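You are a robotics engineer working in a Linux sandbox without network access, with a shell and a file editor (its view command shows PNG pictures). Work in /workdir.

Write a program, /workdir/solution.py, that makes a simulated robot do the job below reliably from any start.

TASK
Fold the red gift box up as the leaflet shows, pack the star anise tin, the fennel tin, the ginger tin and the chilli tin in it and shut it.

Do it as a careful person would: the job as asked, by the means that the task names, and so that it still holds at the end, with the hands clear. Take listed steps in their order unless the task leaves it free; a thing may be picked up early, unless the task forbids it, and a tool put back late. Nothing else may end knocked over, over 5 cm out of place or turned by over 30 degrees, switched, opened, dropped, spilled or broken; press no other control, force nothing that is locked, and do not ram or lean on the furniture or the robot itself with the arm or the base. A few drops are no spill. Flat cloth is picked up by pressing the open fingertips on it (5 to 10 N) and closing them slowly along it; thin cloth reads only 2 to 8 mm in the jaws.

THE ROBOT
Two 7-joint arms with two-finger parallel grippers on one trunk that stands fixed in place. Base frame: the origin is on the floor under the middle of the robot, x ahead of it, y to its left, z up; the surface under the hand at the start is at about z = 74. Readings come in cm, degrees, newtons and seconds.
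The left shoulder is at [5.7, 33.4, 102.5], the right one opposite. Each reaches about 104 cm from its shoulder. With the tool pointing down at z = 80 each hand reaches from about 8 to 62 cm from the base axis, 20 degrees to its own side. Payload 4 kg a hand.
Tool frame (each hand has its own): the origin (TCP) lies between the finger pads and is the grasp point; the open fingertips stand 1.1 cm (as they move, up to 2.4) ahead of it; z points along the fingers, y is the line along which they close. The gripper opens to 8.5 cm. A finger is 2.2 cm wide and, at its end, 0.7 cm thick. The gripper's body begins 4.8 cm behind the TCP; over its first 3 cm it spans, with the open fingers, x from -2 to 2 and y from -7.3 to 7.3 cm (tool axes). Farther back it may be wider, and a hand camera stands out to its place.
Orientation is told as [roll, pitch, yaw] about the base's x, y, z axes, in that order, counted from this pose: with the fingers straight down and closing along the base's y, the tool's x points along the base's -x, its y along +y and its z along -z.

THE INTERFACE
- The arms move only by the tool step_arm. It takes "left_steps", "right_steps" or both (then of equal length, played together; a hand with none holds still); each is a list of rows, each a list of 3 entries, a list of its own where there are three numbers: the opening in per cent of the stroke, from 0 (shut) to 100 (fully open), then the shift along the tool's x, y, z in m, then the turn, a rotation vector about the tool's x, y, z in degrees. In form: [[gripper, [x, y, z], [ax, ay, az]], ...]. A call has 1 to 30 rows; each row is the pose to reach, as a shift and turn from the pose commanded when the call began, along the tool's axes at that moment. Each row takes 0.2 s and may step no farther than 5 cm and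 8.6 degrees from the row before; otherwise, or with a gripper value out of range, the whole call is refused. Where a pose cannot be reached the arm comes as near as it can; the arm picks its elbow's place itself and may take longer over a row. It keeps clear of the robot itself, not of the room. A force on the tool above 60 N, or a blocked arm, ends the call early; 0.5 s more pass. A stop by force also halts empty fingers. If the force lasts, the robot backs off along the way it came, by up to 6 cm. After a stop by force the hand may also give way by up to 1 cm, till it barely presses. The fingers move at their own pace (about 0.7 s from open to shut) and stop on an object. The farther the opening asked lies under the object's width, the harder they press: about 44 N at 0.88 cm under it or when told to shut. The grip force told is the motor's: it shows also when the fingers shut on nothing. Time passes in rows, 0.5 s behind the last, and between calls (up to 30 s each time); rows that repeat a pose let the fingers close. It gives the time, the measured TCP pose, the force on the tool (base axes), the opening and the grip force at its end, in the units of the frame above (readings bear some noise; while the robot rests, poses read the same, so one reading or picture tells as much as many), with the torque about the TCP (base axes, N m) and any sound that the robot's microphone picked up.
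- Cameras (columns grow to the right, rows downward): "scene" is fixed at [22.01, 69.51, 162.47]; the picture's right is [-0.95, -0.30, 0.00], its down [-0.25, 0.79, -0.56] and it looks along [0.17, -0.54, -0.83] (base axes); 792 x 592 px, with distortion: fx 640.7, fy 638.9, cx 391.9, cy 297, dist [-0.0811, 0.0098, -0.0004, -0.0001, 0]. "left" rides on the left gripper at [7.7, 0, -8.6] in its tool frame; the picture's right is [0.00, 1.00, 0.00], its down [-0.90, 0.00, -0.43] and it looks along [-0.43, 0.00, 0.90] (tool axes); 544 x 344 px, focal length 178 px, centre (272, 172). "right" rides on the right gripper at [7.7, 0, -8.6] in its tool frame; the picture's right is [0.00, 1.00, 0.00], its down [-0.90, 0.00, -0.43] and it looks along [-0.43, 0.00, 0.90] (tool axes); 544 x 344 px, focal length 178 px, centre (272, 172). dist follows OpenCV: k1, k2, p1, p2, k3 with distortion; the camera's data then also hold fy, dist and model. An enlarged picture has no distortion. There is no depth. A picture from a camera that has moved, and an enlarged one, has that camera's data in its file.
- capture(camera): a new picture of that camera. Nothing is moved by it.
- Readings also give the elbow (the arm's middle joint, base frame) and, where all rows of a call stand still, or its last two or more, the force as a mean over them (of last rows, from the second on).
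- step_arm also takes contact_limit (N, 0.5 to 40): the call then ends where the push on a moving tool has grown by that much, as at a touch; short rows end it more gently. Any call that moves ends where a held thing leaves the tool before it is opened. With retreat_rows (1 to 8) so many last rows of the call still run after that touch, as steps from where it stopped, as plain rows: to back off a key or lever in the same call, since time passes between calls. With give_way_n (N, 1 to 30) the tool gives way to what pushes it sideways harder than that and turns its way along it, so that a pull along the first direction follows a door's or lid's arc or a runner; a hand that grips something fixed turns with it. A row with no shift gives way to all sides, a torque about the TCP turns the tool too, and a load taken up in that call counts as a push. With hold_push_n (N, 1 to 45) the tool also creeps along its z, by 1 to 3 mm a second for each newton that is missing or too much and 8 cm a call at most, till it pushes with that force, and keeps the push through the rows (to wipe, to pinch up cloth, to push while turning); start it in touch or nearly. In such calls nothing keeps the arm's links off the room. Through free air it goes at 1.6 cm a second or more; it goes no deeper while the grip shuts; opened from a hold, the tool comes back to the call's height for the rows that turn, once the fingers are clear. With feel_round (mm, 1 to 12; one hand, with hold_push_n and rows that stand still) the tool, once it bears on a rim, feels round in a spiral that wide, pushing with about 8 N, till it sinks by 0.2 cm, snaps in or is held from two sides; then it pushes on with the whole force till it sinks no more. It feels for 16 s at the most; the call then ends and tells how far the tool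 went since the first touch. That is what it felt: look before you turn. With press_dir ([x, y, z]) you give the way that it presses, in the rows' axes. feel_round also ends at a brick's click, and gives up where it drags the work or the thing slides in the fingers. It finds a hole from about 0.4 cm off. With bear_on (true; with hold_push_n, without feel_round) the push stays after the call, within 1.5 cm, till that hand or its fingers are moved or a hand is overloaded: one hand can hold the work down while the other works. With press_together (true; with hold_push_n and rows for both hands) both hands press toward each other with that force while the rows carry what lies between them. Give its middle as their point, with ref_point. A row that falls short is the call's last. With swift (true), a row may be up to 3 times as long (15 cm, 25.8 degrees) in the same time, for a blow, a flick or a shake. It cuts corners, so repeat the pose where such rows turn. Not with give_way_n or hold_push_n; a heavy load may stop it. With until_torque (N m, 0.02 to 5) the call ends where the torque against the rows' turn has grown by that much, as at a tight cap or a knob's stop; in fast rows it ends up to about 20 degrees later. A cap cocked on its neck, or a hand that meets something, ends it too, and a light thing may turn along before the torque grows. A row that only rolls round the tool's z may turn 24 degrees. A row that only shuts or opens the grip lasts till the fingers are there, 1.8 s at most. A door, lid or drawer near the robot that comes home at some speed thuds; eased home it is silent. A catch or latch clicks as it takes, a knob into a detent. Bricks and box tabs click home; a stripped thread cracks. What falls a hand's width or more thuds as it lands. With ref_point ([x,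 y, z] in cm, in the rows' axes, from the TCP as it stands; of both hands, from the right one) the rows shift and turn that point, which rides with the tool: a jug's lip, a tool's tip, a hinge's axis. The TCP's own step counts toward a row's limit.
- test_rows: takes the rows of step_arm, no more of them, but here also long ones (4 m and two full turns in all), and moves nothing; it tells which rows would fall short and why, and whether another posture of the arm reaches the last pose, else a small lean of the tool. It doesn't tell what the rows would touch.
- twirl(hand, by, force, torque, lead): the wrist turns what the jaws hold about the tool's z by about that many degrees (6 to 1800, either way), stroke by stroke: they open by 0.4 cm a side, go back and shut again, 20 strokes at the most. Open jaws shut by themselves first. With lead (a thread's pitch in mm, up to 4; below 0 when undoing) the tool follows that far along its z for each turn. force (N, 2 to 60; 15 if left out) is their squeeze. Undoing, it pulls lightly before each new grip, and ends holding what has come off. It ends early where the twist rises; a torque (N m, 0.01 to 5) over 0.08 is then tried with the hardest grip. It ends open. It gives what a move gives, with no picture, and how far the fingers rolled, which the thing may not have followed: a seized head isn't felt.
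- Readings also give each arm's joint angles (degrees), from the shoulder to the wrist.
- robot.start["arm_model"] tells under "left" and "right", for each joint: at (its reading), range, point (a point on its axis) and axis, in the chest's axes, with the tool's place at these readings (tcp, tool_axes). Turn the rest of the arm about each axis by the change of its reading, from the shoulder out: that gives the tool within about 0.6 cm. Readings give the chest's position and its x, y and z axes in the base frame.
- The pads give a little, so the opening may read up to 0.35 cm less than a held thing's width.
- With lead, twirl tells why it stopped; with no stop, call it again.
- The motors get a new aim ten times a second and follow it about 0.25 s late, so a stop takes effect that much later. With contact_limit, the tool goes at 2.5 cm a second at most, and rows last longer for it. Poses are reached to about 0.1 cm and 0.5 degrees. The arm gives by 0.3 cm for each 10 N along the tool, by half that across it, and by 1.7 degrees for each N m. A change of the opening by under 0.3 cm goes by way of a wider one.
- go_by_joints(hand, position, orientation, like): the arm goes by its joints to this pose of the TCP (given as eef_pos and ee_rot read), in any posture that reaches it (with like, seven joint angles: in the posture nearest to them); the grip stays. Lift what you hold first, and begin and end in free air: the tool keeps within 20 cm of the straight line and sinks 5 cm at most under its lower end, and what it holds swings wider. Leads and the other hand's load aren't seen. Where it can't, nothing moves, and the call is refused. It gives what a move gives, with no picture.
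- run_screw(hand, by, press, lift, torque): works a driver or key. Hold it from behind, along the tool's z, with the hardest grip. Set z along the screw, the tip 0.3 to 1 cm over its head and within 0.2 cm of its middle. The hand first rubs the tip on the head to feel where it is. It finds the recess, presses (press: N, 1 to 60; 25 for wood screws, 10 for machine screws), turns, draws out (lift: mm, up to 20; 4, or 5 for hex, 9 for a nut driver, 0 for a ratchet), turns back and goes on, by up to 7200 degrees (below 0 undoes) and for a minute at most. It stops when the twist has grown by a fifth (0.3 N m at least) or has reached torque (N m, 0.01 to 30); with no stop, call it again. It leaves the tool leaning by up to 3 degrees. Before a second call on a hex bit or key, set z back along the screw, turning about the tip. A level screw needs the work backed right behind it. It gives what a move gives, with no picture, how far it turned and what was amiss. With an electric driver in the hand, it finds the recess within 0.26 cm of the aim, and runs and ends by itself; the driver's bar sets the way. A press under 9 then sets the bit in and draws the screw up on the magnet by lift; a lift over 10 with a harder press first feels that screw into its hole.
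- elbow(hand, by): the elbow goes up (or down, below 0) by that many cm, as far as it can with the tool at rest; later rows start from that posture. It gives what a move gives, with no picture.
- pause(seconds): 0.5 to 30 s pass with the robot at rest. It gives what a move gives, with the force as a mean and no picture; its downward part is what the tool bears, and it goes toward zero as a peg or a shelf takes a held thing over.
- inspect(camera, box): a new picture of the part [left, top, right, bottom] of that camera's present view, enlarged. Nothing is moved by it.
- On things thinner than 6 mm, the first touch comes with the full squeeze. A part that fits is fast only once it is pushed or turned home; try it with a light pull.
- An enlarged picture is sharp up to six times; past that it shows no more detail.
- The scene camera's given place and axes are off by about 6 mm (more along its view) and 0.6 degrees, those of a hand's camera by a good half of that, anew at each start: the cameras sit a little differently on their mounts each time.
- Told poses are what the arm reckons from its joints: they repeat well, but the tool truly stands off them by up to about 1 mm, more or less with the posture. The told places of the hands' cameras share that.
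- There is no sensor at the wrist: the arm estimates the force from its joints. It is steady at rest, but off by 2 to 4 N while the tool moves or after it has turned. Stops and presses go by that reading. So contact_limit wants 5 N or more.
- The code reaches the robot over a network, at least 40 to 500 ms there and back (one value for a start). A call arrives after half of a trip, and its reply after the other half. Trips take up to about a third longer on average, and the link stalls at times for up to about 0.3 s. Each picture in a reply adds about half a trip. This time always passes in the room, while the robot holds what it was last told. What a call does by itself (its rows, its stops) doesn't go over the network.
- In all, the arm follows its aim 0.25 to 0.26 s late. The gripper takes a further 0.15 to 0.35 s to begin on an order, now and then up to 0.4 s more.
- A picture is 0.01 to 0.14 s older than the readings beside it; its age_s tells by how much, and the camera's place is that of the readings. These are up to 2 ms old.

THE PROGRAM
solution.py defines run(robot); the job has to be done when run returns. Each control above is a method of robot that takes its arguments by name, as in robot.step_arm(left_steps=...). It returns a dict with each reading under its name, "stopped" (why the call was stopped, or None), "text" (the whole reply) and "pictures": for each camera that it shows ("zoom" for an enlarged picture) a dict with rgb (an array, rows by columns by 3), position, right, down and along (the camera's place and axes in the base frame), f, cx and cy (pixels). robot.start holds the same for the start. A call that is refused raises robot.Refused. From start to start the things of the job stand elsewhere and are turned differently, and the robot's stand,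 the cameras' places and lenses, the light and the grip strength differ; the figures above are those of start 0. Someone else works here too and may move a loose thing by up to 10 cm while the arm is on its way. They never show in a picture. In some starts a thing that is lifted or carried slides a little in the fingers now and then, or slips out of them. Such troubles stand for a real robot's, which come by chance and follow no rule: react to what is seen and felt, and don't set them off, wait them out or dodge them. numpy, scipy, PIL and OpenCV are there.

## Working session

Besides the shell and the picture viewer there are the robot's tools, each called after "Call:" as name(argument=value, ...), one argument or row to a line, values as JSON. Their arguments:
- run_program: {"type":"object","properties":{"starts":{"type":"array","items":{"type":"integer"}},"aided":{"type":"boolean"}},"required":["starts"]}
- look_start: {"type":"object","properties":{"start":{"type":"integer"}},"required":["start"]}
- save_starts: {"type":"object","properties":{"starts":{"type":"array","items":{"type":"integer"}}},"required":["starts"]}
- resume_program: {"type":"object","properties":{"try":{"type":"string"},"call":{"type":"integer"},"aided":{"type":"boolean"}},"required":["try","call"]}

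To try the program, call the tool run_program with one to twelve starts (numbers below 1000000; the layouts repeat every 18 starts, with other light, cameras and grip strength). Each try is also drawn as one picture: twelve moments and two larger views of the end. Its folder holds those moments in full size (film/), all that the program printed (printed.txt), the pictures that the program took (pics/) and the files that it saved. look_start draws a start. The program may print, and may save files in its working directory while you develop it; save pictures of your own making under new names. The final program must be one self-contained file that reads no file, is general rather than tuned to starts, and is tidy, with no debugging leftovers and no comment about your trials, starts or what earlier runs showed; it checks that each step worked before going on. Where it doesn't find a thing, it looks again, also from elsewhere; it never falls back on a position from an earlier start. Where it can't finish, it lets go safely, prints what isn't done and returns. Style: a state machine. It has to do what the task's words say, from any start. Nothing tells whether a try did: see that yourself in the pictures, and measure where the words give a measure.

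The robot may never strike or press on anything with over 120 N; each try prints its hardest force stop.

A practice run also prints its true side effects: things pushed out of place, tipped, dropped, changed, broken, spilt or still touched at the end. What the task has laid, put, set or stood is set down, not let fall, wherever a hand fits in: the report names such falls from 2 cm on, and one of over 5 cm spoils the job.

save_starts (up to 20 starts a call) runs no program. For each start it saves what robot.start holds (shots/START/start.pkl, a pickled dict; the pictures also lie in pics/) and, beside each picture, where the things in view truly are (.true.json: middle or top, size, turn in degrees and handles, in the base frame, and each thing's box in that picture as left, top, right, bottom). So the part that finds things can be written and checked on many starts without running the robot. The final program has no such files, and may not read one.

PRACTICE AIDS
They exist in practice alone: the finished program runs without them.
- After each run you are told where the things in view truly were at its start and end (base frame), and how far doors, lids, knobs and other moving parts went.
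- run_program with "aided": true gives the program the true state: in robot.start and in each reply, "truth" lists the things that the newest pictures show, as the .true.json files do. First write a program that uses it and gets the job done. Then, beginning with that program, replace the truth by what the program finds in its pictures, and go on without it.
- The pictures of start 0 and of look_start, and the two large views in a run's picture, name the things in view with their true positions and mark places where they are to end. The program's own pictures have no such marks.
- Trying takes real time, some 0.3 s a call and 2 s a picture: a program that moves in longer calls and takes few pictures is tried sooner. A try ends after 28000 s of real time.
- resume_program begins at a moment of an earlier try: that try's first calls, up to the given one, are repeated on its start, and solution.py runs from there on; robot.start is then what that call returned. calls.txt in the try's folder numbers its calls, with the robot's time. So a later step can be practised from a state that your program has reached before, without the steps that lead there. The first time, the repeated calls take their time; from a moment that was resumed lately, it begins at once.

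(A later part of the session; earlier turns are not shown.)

Call:
resume_program(
  try="053_start2",
  call=296,
  aided=true,
)

```text
start 2: the program ran to its end; ended at 822 s after 40 calls; force stops 0; side effects: gift box flap is still touched; gift box does not stay where it was left; gb chilli does not stay where it was left; gb ginger does not stay where it was left; picture: runs/054_start2/film.png
truly, at the start (base frame, cm): red gift box middle [33.5, 16.3, 74.1], turned -82.0 degrees; star anise tin middle [32.7, -30.1, 76.0], turned -170.0 degrees; red gift box inside top [33.9, 16.3, 74.3], turned -82.0 degrees; fennel tin middle [38.6, -25.1, 76.0], turned -145.0 degrees; ginger tin middle [27.6, -24.2, 76.0], turned -120.0 degrees; chilli tin middle [33.6, -19.2, 76.0], turned -95.0 degrees; red gift box right lid wing middle [53.3, 7.5, 74.1], turned to 0.0 degrees (shut 90.0, open 0.0); red gift box right back ear middle [44.3, 5.0, 74.1], turned to 0.0 degrees (shut 90.0, open 0.0); red gift box lid middle [51.6, 18.9, 74.1], turned to -0.0 degrees (shut 90.0, open 0.0); red gift box tuck flap middle [60.2, 20.1, 74.1], turned to -0.0 degrees (shut 90.0, open 0.0); red gift box back wall middle [42.6, 17.6, 74.1], turned to -0.0 degrees (shut 90.0, open 0.0); leaflet middle [77.8, 21.2, 87.3], turned -85.0 degrees; red t-shirt middle [63.8, -33.2, 78.8], its own corners (two of the hem, then the upper outer ends) [[73.2, -32.4, 74.7], [62.8, -35.1, 74.6], [71.9, -20.3, 75.6], [70.7, -39.2, 74.5]], the middle of its top edge [52.8, -30.0, 74.9], 12% lying open; red gift box right outer wall middle [35.4, 3.0, 74.1], turned to 0.0 degrees (shut 90.0, open 0.0); red gift box right wall top middle [35.9, -0.3, 74.1], turned to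 0.0 degrees (shut 90.0, open 0.0); spice tray middle [33.1, -24.6, 74.6], turned -140.0 degrees
truly, at the end (base frame, cm): red gift box middle [37.0, -14.2, 79.1], turned 0.0 degrees; star anise tin middle [32.7, -30.1, 76.0], turned -170.0 degrees; red gift box inside top [37.0, -13.9, 79.4], turned 0.0 degrees; fennel tin middle [40.4, -12.2, 81.4], turned -61.0 degrees; ginger tin middle [33.7, -16.7, 80.3], turned -27.0 degrees; chilli tin middle [40.4, -16.7, 80.3], turned -7.0 degrees; red gift box tuck flap middle [37.0, -16.0, 99.5], turned to -30.9 degrees (shut 90.0, open 0.0); red gift box lid middle [37.0, -12.9, 91.6], turned to 15.7 degrees (shut 90.0, open 0.0); red gift box right lid wing middle [46.2, -14.9, 90.5], turned to 89.7 degrees (shut 90.0, open 0.0); red gift box left lid wing middle [27.7, -14.9, 90.6], turned to 88.3 degrees (shut 90.0, open 0.0); red gift box right wall top middle [47.0, -15.7, 85.0], turned to 89.1 degrees (shut 90.0, open 0.0); red gift box back wall middle [37.0, -9.1, 83.6], turned to 91.2 degrees (shut 90.0, open 0.0); red gift box left wall top middle [27.0, -15.7, 85.1], turned to 91.7 degrees (shut 90.0, open 0.0); red gift box right inner wall middle [46.6, -15.0, 82.1], turned to 90.2 degrees (shut 90.0, open 0.0); red gift box right back ear middle [47.0, -11.6, 82.7], turned to 89.6 degrees (shut 90.0, open 0.0); red gift box front wall middle [37.0, -21.0, 80.6], turned to 88.5 degrees (shut 90.0, open 0.0)
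truly, parts that move: red gift box right lid wing turns from 90 (shut) to 0 (open) degrees: 0 at the start, 0 to 89.8 on the way, 89.7 at the end; red gift box right back ear turns from 90 (shut) to 0 (open) degrees: 0 at the start, 0 to 89.6 on the way, 89.6 at the end; red gift box lid turns from 90 (shut) to 0 (open) degrees: -0 at the start, -24.4 to 99.7 on the way, 15.7 at the end; red gift box tuck flap turns from 90 (shut) to 0 (open) degrees: -0 at the start, -94.4 to 52.9 on the way, -30.9 at the end; red gift box back wall turns from 90 (shut) to 0 (open) degrees: -0 at the start, -0 to 91.2 on the way, 91.2 at the end; red gift box right outer wall turns from 90 (shut) to 0 (open) degrees: 0 at the start, 0 to 89.5 on the way, 89.5 at the end; red gift box right wall top turns from 90 (shut) to 0 (open) degrees: 0 at the start, 0 to 89.8 on the way, 89.1 at the end; red gift box front wall turns from 90 (shut) to 0 (open) degrees: 88.5 at the start, 88.5 to 88.5 on the way, 88.5 at the end
start [2.6 0.1 9.1] 8.32 B=85 L=-24 T=52 lfe=90 lbe=90 lo=90 lt=92 li=88 lw=88 rw=90 | [42.0, 13.9, 74.1] -90.0 0 []
50 [0.3 0.7 7. ] 8.4 F=88 L=46 T=-55 lfe=90 lbe=90 lo=90 lt=92 li=88 lw=88 rw=90 | [42.0, 13.9, 74.1] -90.0 0 []
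LEFT stopped in row 9 (right hand): the held thing left the tool; the commanded pose is now the measured one
over [-3.3 -2.3  8.2] 4.97 F=88 L=57 T=-17 lfe=90 lbe=90 lo=90 lt=92 li=88 lw=88 rw=90 | [42.1, 13.9, 74.1] -90.0 0 []
(50, 55, 1.5, 3.4) [-0.6  1.6  3.5] 4.63 F=88 L=55 T=-9 lfe=90 lbe=90 lo=90 lt=92 li=88 lw=88 rw=90 | [42.1, 13.9, 74.1] -90.0 0 []
(50, 80, 3, 3.5) [-5.  -3.6  8. ] 5.41 F=88 L=57 T=-10 lfe=90 lbe=90 lo=90 lt=92 li=88 lw=88 rw=90 | [42.1, 13.9, 74.1] -90.0 0 []
(52, 110, 4.5, 3.6) [-4.9 -1.2  6.8] 4.99 F=88 L=65 T=-40 lfe=90 lbe=90 lo=90 lt=92 li=88 lw=88 rw=90 | [42.7, 14.0, 74.1] -87.0 0 []
(62, 110, 4.5, 3.4) [-2.9  1.6  5.3] 4.91 F=88 L=73 T=-38 lfe=90 lbe=90 lo=90 lt=92 li=88 lw=89 rw=90 | [42.8, 14.0, 74.1] -87.0 0 []
(71, 106, 4.5, 3.1) [-4.2 -2.5  4.8] 4.91 F=88 L=79 T=-39 lbe=90 lo=90 lt=92 li=88 rt=89 lw=89 rw=90 | [42.8, 14.0, 74.1] -87.0 0 []
open [-0.61  0.33  4.03] 7.15 F=88 L=79 T=-24 lfe=90 lbe=90 lo=90 lt=92 li=88 lw=89 rw=90 | [42.8, 14.0, 74.1] -87.0 0 []
down [1.82 0.81 6.06] 7.12 F=88 L=94 T=-45 lfe=90 rfe=90 lbe=90 lo=90 lt=92 li=88 lw=89 | [42.8, 14.0, 74.1] -87.0 0 []
LEFT stopped in row 2 (right hand): the held thing left the tool; the commanded pose is now the measured one
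free [-0.73  1.46  2.62] 0.31 F=88 L=68 T=-69 lfe=90 lbe=90 lo=90 lt=92 li=88 lw=89 rw=90 | [42.5, 13.9, 74.1] -89.0 0 []
press [-3.77 -0.83  4.89] 0.31 F=88 L=100 T=-94 lfe=90 rfe=90 lbe=90 lo=90 lt=92 li=88 lw=89 | [42.5, 13.9, 74.1] -89.0 0 []
end [1.9 1.2 0.1] 0.31 F=88 L=53 T=-54 lfe=90 lbe=90 lo=90 lt=92 li=88 lw=88 rw=90 | [41.4, 13.7, 74.1] -90.0 0 []
pose F=88 B=91 L=16 T=-31 lt=92 ro=90 rt=89 ri=90 lw=88 rw=90 | [37.0, -14.3, 79.1] 0.0 14
F=88 B=91 L=16 T=-31 rbe=90 lt=92 rt=89 ri=90 lw=88 rw=90 | [37.0, -14.2, 79.1] 0.0 14
```

```bash
cd /workdir; ls; wc dev/*; cat mk.sh off.sh sheet.py
```

```text
dev
mk.sh
off.sh
pics
rect.py
runs
sheet.py
shots
solution.py
start0
summ.py
summ2.py
   67   284  4534 dev/geo.py
  145   624  9343 dev/lib0.py
  201   790 16757 dev/st.py
   15    69  1079 dev/truebox.py
  428  1767 31713 total
#!/bin/bash
cat /workdir/dev/lib0.py /workdir/dev/geo.py /workdir/dev/st.py - > /workdir/solution.py
#!/bin/bash
cat /workdir/dev/lib0.py /workdir/dev/geo.py /workdir/dev/st.py > /tmp/off.py
cat >> /tmp/off.py <<'F'
class J(Job):
    def __init__(s,c,yaw=-90): s.X=BoxF(c,yaw)
F
cat - >> /tmp/off.py; python3 /tmp/off.py
import sys,glob
from PIL import Image
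import numpy as np
d=sorted(glob.glob('/workdir/runs/'+(sys.argv[1] if len(sys.argv)>1 else '')+'*'))[-1]
fs=[f for f in sorted(glob.glob(d+'/pics/*.png')) if '/000_' not in f]
if len(sys.argv)>2: fs=eval('fs['+sys.argv[2]+']') if ':' in sys.argv[2] else [fs[i] for i in eval('['+sys.argv[2]+']')]
nc=int(sys.argv[3]) if len(sys.argv)>3 else 3; w=int(sys.argv[4]) if len(sys.argv)>4 else 440
from PIL import ImageDraw
ims=[Image.open(f).convert('RGB') for f in fs]; h=max(w*i.height//i.width for i in ims)
W=Image.new('RGB',(w*min(nc,len(fs)),h*((len(fs)+nc-1)//nc)))
for i,(f,a) in enumerate(zip(fs,ims)):
    a=a.resize((w,w*a.height//a.width),Image.LANCZOS).point(lambda v:255*(v/255)**.7); ImageDraw.Draw(a).text((2,2),f.split('/')[-1],fill=(255,255,0)); W.paste(a,(i%nc*w,i//nc*h))
W.save('/tmp/a.png'); print(d,len(fs))
```

```bash
cd /workdir; cat dev/lib0.py dev/geo.py
```

```text
import numpy as np, pickle, cv2
from scipy.spatial.transform import Rotation as Rot, Slerp
R0=np.diag([-1.,1,-1])
def rot(axis,deg): 
    a=np.array(axis,float); return Rot.from_rotvec(a/np.linalg.norm(a)*np.radians(deg)).as_matrix()
def from_rpy(rpy): return Rot.from_euler('xyz',rpy,degrees=True).as_matrix()@R0
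def to_rpy(R): return Rot.from_matrix(R@R0).as_euler('xyz',degrees=True)
def unit(v): v=np.array(v,float); return v/np.linalg.norm(v)
def frame(z,x):
    z=unit(z); x=np.array(x,float); x=unit(x-z*(x@z)); return np.stack([x,np.cross(z,x),z],1)
HANDS=('left','right')
class Bot:
    def __init__(s,robot):
        s.r=robot; s.last=robot.start; s.cmd={}; s.grip={}
        for h in HANDS:
            s.sync(h); s.grip[h]=float(np.clip(s.last[h+'_grip_width']/8.5*100,0,100))
            if s.grip[h]<4: s.grip[h]=0
    def meas(s,h): return np.array(s.last[h+'_eef_pos'],float),from_rpy(s.last[h+'_ee_rot'])
    def sync(s,h): s.cmd[h]=s.meas(h)
    def F(s,h): return np.array(s.last.get(h+'_mean force',s.last[h+'_force']))
    def rows(s,h,poses):
        p0,Rc=s.cmd[h]
        return [[float(g),(Rc.T@(p-p0)/100).tolist(),np.degrees(Rot.from_matrix(Rc.T@R).as_rotvec()).tolist()] for p,R,g in poses]
    def play(s,paths,**kw):
        n=len(next(iter(paths.values())))
        for i in range(0,n,30):
            a={h+'_steps':s.rows(h,P[i:i+30]) for h,P in paths.items()}
            s.last=s.r.step_arm(**a,**kw)
            for h,P in paths.items():
                p,R,g=P[i:i+30][-1]; s.cmd[h]=(p,R); s.grip[h]=g
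            ex=[l for l in s.last['text'].split('\n') if not l.startswith(('left_','right_','time_s','chest','stops so')) and 'joints allow' not in l and l!=s.last['stopped']]
            if ex: print('NOTE',ex)
            if s.last['stopped'] or 'hold_push_n' in kw or 'give_way_n' in kw:
                for h in paths: s.sync(h)
            if s.last['stopped'] and 'left the tool' in s.last['stopped']:
                k=i+int(s.last['stopped'].split()[3]); print('LEFT',s.last['stopped'])
                return s.play({h:P[min(k,n-1):] for h,P in paths.items()},**kw)
            if s.last['stopped']:
                print('STOP',s.last['stopped'][:90]); raise SystemExit
        return True
    def move(s,step=4.0,turn=8.0,hold=0,**kw):
        W={h:kw.pop(h) for h in HANDS if h in kw}
        W={h:(w if isinstance(w,list) else [w]) for h,w in W.items()}
        cur={h:(*s.cmd[h],s.grip[h]) for h in W}; out={h:[] for h in W}
        for k in range(max(map(len,W.values()))):
            nx={}
            for h,w in W.items():
                t=tuple(w[min(k,len(w)-1)])+(None,None); nx[h]=tuple(cur[h][j] if t[j] is None else (np.array(t[j],float) if j<2 else t[j]) for j in range(3))
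            rv={h:Rot.from_matrix(cur[h][1].T@nx[h][1]).as_rotvec() for h in W}
            n=int(np.ceil(max([1]+[max(np.linalg.norm(nx[h][0]-cur[h][0])/step,np.degrees(np.linalg.norm(rv[h]))/turn)-1e-6 for h in W])))
            for i in range(1,n+1):
                f=i/n
                for h in W: out[h].append((cur[h][0]*(1-f)+nx[h][0]*f,cur[h][1]@Rot.from_rotvec(rv[h]*f).as_matrix(),cur[h][2]*(1-f)+nx[h][2]*f if cur[h][2]!=nx[h][2] else nx[h][2]))
            cur=nx
        gp=min(hand_gap(*[out[h][i] if h in W else (*s.meas(h),s.grip[h]) for h in HANDS]) for i in range(len(out[next(iter(W))])))
        if gp<.3: print('HANDS',round(gp,1))
        for h in W: out[h]+=[out[h][-1]]*hold
        return s.play(out,**kw)
    def joints(s,h,p,R,like=None):
        kw={} if like is None else {'like':list(map(float,like))}
        s.last=s.r.go_by_joints(hand=h,position=list(map(float,p)),orientation=to_rpy(R).tolist(),**kw); s.sync(h)
    def show(s,tag,*hs):
        print(tag,'t',s.last['time_s'],*[f"{h[0]}: p{s.last[h+'_eef_pos']} r{s.last[h+'_ee_rot']} F{np.round(s.F(h),1).tolist()} w{s.last[h+'_grip_width']} e{np.round(s.meas(h)[0]-s.cmd[h][0],2).tolist()}" for h in hs or HANDS])
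    def zoom(s,cam,P,size):
        c=s.campose(cam); q=proj(c,np.array(P,float)); W,H=(792,592) if cam=='scene' else (544,344)
        w=min(W,max(W/6,size*c['f']/((np.array(P)-c['position'])@c['along']))); hh=w*H/W
        x=np.clip(q[0]-w/2,0,W-w); y=np.clip(q[1]-hh/2,0,H-hh)
        return s.r.inspect(camera=cam,box=[int(x),int(y),int(x+w),int(y+hh)])
    def campose(s,cam):
        if cam=='scene':
            if not hasattr(s,'sc'): s.sc=s.r.start['pictures'].get('scene') or s.r.capture(camera='scene')['pictures']['scene']
            return s.sc
        p,R=s.meas(cam)
        return dict(position=p+R@[7.7,0,-8.6],right=R@[0,1,0],down=R@[-.9026,0,-.4305],along=R@[-.4305,0,.9026],f=178.2,cx=272,cy=172)
def proj(c,P):
    d=P-c['position']; z=d@c['along']; x=d@c['right']/z; y=d@c['down']/z
    if 'dist' in c:
        k1,k2,p1,p2,k3=c['dist']; r2=x*x+y*y; g=1+k1*r2+k2*r2*r2+k3*r2**3
        x,y=x*g+2*p1*x*y+p2*(r2+2*x*x),y*g+p1*(r2+2*y*y)+2*p2*x*y
    return np.stack([c['f']*x+c['cx'],c.get('fy',c['f'])*y+c['cy']],-1)
AB={'front wall':'F','back wall':'B','lid':'L','tuck flap':'T','left front ear':'lfe','right front ear':'rfe','left back ear':'lbe','right back ear':'rbe','left outer wall':'lo','left wall top':'lt','left inner wall':'li','right outer wall':'ro','right wall top':'rt','right inner wall':'ri','left lid wing':'lw','right lid wing':'rw'}
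def things(r):
    t=r.get('truth',[]); t=t['things'] if isinstance(t,dict) else t
    return {x['name']:x for x in t}
def angs(*rs):
    th={}
    for r in rs: th.update(things(r))
    o=' '.join(f"{a}={th['red gift box '+k]['now']:.0f}" for k,a in AB.items() if 'red gift box '+k in th)
    if 'red gift box' in th: x=th['red gift box']; o+=f" | {x['centre']} {x['yaw']} {x['tilt']}"
    return o
class BoxF:
    def __init__(s,c,yaw): s.c=np.array([c[0],c[1],74.]); s.R=rot([0,0,1],yaw)
    def P(s,*q): return s.c+s.R@np.array(q,float).ravel()
    def D(s,*q): return s.R@np.array(q,float).ravel()
def tipz(g): return np.interp(g,[0,12,25,37,50,62,75,87,100],[2.40,2.42,2.39,2.32,2.2,2.02,1.78,1.48,1.09])
def at(P,R,g,off=(0,0,0)):
    "pose with the point off (from the middle between the fingertips, tool axes) at P"
    return (np.array(P,float)-R@(np.array(off,float)+[0,0,tipz(g)]),R,g)
def rodr(a,t):
    K=np.array([[0,-a[2],a[1]],[a[2],0,-a[0]],[-a[1],a[0],0]]); return np.eye(3)+np.sin(t)*K+(1-np.cos(t))*K@K
class Arm:
    def __init__(s,m,chest=(0,0,102.48),axes=np.eye(3)):
        A=np.array(axes).T; s.at=np.array(m['at']); s.rng=np.array(m['range']); s.pt=np.array(m['point'])@A.T+chest; s.ax=np.array([unit(a) for a in m['axis']])@A.T
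        s.tcp=A@m['tcp']+chest; s.R=Rot.from_matrix(A@np.array(m['tool_axes']).T).as_matrix()
    def fk(s,q):
        R=np.eye(3); t=np.zeros(3); P=[];A=[]
        for i in range(7):
            P.append(R@s.pt[i]+t); A.append(R@s.ax[i]); Q=rodr(s.ax[i],np.radians(q[i]-s.at[i])); t=t+R@(s.pt[i]-Q@s.pt[i]); R=R@Q
        return R@s.tcp+t,R@s.R,np.array(P),np.array(A)
    def ik(s,p,R,q,n=60,w=np.array([1,1,.15,1,1,1,1])):
        q=np.array(q,float)
        for _ in range(n):
            a,B,P,A=s.fk(q); e=np.r_[(p-a)/30,Rot.from_matrix(R@B.T).as_rotvec()]
            if np.linalg.norm(e)<1e-4: break
            J=np.vstack([np.cross(A,a-P).T/30,A.T])*w; d=w*(J.T@np.linalg.solve(J@J.T+1e-3*np.eye(6),e)); q+=np.degrees(d)*min(1,.4/np.abs(d).max())
        return (q+180)%360-180
def std_arm(h):
    s=1 if h=='left' else -1
    return Arm(dict(at=[0]*7,range=[[-175,175],[-126,126],[-175,175],[2,145],[-175,175],[-117,117],[-175,175]],point=[[6,s*y,z] for y,z in((33,89.64),(33.53,102.48),(34.18,123.52),(33.53,144.56),(32.9,165.4),(32.88,176),(32.86,192.74))],
      axis=[[0,0,-s],[0,1,0],[0,0,s],[0,1,0],[0,0,s],[0,1,0],[0,0,s]],tcp=[6,s*32.86,206.95],tool_axes=np.diag([-1.,-1,1])),chest=(0,0,0))
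ARM={h:std_arm(h) for h in HANDS}
def posture(h,p,R):
    s=1 if h=='left' else -1; w=np.array(p)-31*R[:,2]; az=np.degrees(np.arctan2(w[1]-33*s,w[0]-6))
    yaw=np.degrees(np.arctan2(R[1,0],R[0,0]))
    return ARM[h].ik(np.array(p,float),R,[-s*az,35,0,95,0,50,((az-yaw)*s+180)%360-180])
def goto(b,h,p,R,g=None):
    q=posture(h,p,R); b.joints(h,p,R,np.clip(q,ARM[h].rng[:,0],ARM[h].rng[:,1]))
    if np.abs(q-b.last[h+'_joint angles']).max()>15: print('posture',h,q.round(),b.last[h+'_joint angles'])
np.set_printoptions(precision=2,suppress=True,linewidth=200)
def ang(b,*ks):
    th=things(b.last); inv={v:k for k,v in AB.items()}
    return ' '.join(f"{k}={th['red gift box '+inv[k]]['now']}" for k in ks if 'red gift box '+inv[k] in th)
UP=np.array([0,0,1.])
def lean(d,a,cam=None):
    "box-frame tool orientation leaning by a toward horizontal d; camera toward cam (default d)"
    d=unit([d[0],d[1],0]); cam=d if cam is None else [cam[0],cam[1],0]
    return rot(np.cross(UP,d),a)@frame(-UP,cam)
class Job:
    def __init__(s,robot,c,yaw): s.b=Bot(robot); s.X=BoxF(c,yaw); s.r=robot
    def T(s,P,R,g=0,off=(0,0,0)): return at(s.X.P(P),s.X.R@R,g,off)
    def tip(s,h,off=(0,0,0)): p,R=s.b.meas(h); return s.X.R.T@(p+R@(np.array(off)+[0,0,tipz(s.b.grip[h])])-s.X.c)
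    def hold(s,h,P,R,g=0,F=30):
        s.b.move(**{h:s.T((P[0],P[1],1.5),R,g)},step=2)
        s.b.move(**{h:(None,)},hold=5,hold_push_n=F,bear_on=True,press_dir=(R.T@-UP).tolist())
    def see(s,P=(0,0,3),size=50,cams=('scene',)): return angs(*[s.b.zoom(c,s.X.P(P),size) for c in cams])
from scipy.spatial.distance import cdist
def _sym(half): return half+[(-u,v) for u,v in half[::-1]]
PANELS={'base':(None,(0,0),(0,1),_sym([(10.3,-6.15),(10.3,6.15)])),
 'F':('base',(0,-6.15),(0,-1),_sym([(10,-6.15),(10,-12.24),(1.1,-12.24),(.95,-11.7),(.5,-11.25)])),
 'B':('base',(0,6.15),(0,1),_sym([(10,6.15),(10,12.24)])),
 'L':('B',(0,12.24),(0,1),_sym([(9.2,12.24),(9.2,24.22)])),
 'T':('L',(0,24.22),(0,1),_sym([(8.7,24.22),(8.7,27.3),(8.4,28.4),(7.5,29.3),(6.4,29.6)]))}
for _n,_s in(('l',-1),('r',1)):
    for _m,_f,_p in(('f',-1,'F'),('b',1,'B')):
        PANELS[_n+_m+'e']=(_p,(_s*10,0),(_s,0),[(_s*u,_f*v) for u,v in((10,6.45),(15.2,6.45),(15.62,6.9),(15.62,10.4),(13.2,11.75),(10,11.95))])
    PANELS[_n+'o']=('base',(_s*10.32,0),(_s,0),[(_s*u,v) for u,v in((10.32,-6.25),(16.43,-6.25),(16.43,6.25),(10.32,6.25))])
    PANELS[_n+'t']=(_n+'o',(_s*16.43,0),(_s,0),[(_s*u,v) for u,v in((16.43,-5.88),(17.1,-5.85),(17.1,5.85),(16.43,5.88))])
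    PANELS[_n+'i']=(_n+'t',(_s*17.1,0),(_s,0),[(_s*u,v) for u,v in((17.1,-5.85),(23,-5.55),(23,5.55),(17.1,5.85))])
    PANELS[_n+'w']=('L',(_s*9.2,0),(_s,0),[(_s*u,v) for u,v in((9.2,12.5),(10.6,12.8),(11.9,13.8),(13.2,15.6),(14.33,17.6),(14.33,21.7),(9.2,23.5))])
def panel_frames(A):
    out={}
    for k,(par,h,d,_) in PANELS.items():
        if par is None: out[k]=(np.eye(3),np.zeros(3)); continue
        R,t=out[par]; Q=rodr(np.array([d[1],-d[0],0.]),np.radians(A.get(k,0))); H=np.array([*h,.15]); out[k]=(R@Q,t+R@(H-Q@H))
    return out
def _fill(poly):
    c=np.array(poly,np.float32); P=[a+(b-a)*f for a,b in zip(c,np.roll(c,-1,0)) for f in np.arange(0,1,.6/np.linalg.norm(b-a))]
    P+=[(u,v) for u in np.arange(-23,23,1.) for v in np.arange(-12,30,1.) if cv2.pointPolygonTest(c,(u,v),False)>0]
    return np.c_[P,np.full(len(P),.15)]
FILL={k:_fill(p[3]) for k,p in PANELS.items()}
def box_pts(A,skip=()):
    return {k:FILL[k]@R.T+t for k,(R,t) in panel_frames(A).items() if k not in skip}
def hand_sph(g):
    "x,y,z,r ; first 8 = fingertips"
    h=g*.0425; t=tipz(g); S=[]
    for z,y,r in((.45,.38,.45),(1.3,.65,.65),(2.3,.65,.65),(3.3,.65,.65),(4.4,.8,.85)): S+=[(x,s*(h+y),t-z,r) for x in(-.6,.6) for s in(-1,1)]
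    for s in(-1,1):
        for f in(0,.33,.67,1):
            S.append((0,s*np.interp(f,[0,1],[h+2.4,5.5+g*.007]),t-np.interp(f,[0,1],[5,8.8+g*.01]),.9))
            S+=[(x,s*np.interp(f,[0,1],[h+.9,2.8]),np.interp(f,[0,1],[t-5.2,-7]),.9) for x in(-1.2,1.2)]
    S+=[(0,0,-6.8,2),(0,0,-11.3,3.8)]+[(0,0,-z,4.7) for z in(16,20,24,28,32)]
    S+=[(7.6,y,-9.8,2.3) for y in(-.6,.6)]+[(5.8,y,-15.3,2.2) for y in(-2.6,0,2.6)]+[(-4,y,-10,1.8) for y in(-1,1)]
    return np.array(S)
def sph(pose): p,R,g=pose; S=hand_sph(g); return S[:,:3]@R.T+p,S[:,3]
def hand_gap(a,b):
    (P,r),(Q,s)=sph(a),sph(b); return (cdist(P,Q)-r[:,None]-s).min()
def box_gap(j,pose,A,tip=()):
    P,r=sph(pose); P=(P-j.X.c)@j.X.R; out={'table':(P[8:,2]-r[8:]).min()}
    for k,Q in box_pts(A).items():
        n=8 if k in tip else 0; out[k]=(cdist(P[n:],Q)-r[n:,None]).min()-.15
    return out
def reach(h,p,R,psis=np.arange(-80,81,5)):
    "joint angles over elbow swivel, margin to limits"
    s=1 if h=='left' else -1; S=np.array([6,33*s,102.5]); W=p-31*R[:,2]; D=np.linalg.norm(W-S); a,b=42.1,31.4
    c=(a*a+D*D-b*b)/(2*a*D)
    if abs(c)>1: return -99,None
    n=(W-S)/D; up=unit(UP-n*n[2]); sd=np.cross(n,up); best=(-999,None)
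    for psi in psis:
        e=n*c+np.sqrt(1-c*c)*(up*np.cos(np.radians(psi))+sd*np.sin(np.radians(psi))); f=(W-S-a*e)/b
        q1=np.arctan2(e[1],e[0]); q2=np.arccos(e[2]); M=rodr(UP,q1)@rodr([0,1,0],q2); x=M.T@f
        q3=np.arctan2(x[1],x[0]); q4=np.arccos(np.clip(x[2],-1,1)); M=M@rodr(UP,q3)@rodr([0,1,0],q4); x=M.T@R[:,2]
        q5=np.arctan2(x[1],x[0]); q6=np.arccos(np.clip(x[2],-1,1)); M=M@rodr(UP,q5)@rodr([0,1,0],q6); x=M.T@-R[:,0]
        q=np.degrees([-s*q1,q2,s*q3,q4,s*q5,q6,s*np.arctan2(x[1],x[0])])
        m=min((np.array([175,126,175,145,175,117,175])-np.abs(q)).min(),q[3]-10)-abs(psi)*.05
        if m>best[0]: best=(round(m),np.r_[q,psi].round())
    return best
def check(j,h,path,As,tip=(),oth=None,tag=''):
    G={}
    for w,A in zip(path,As if isinstance(As,list) else [As]*len(path)):
        for k,v in box_gap(j,w,A,tip).items(): G[k]=min(G.get(k,99),v)
    r=[reach(h,w[0],w[1]) for w in path]; i=int(np.argmin([x[0] for x in r]))
    print(tag,h,'reach',[x[0] for x in r],r[i][1],'gaps',{k:round(float(v),1) for k,v in G.items() if v<1.2},'' if oth is None else 'hands %.1f'%min(hand_gap(w,oth) for w in path))
```

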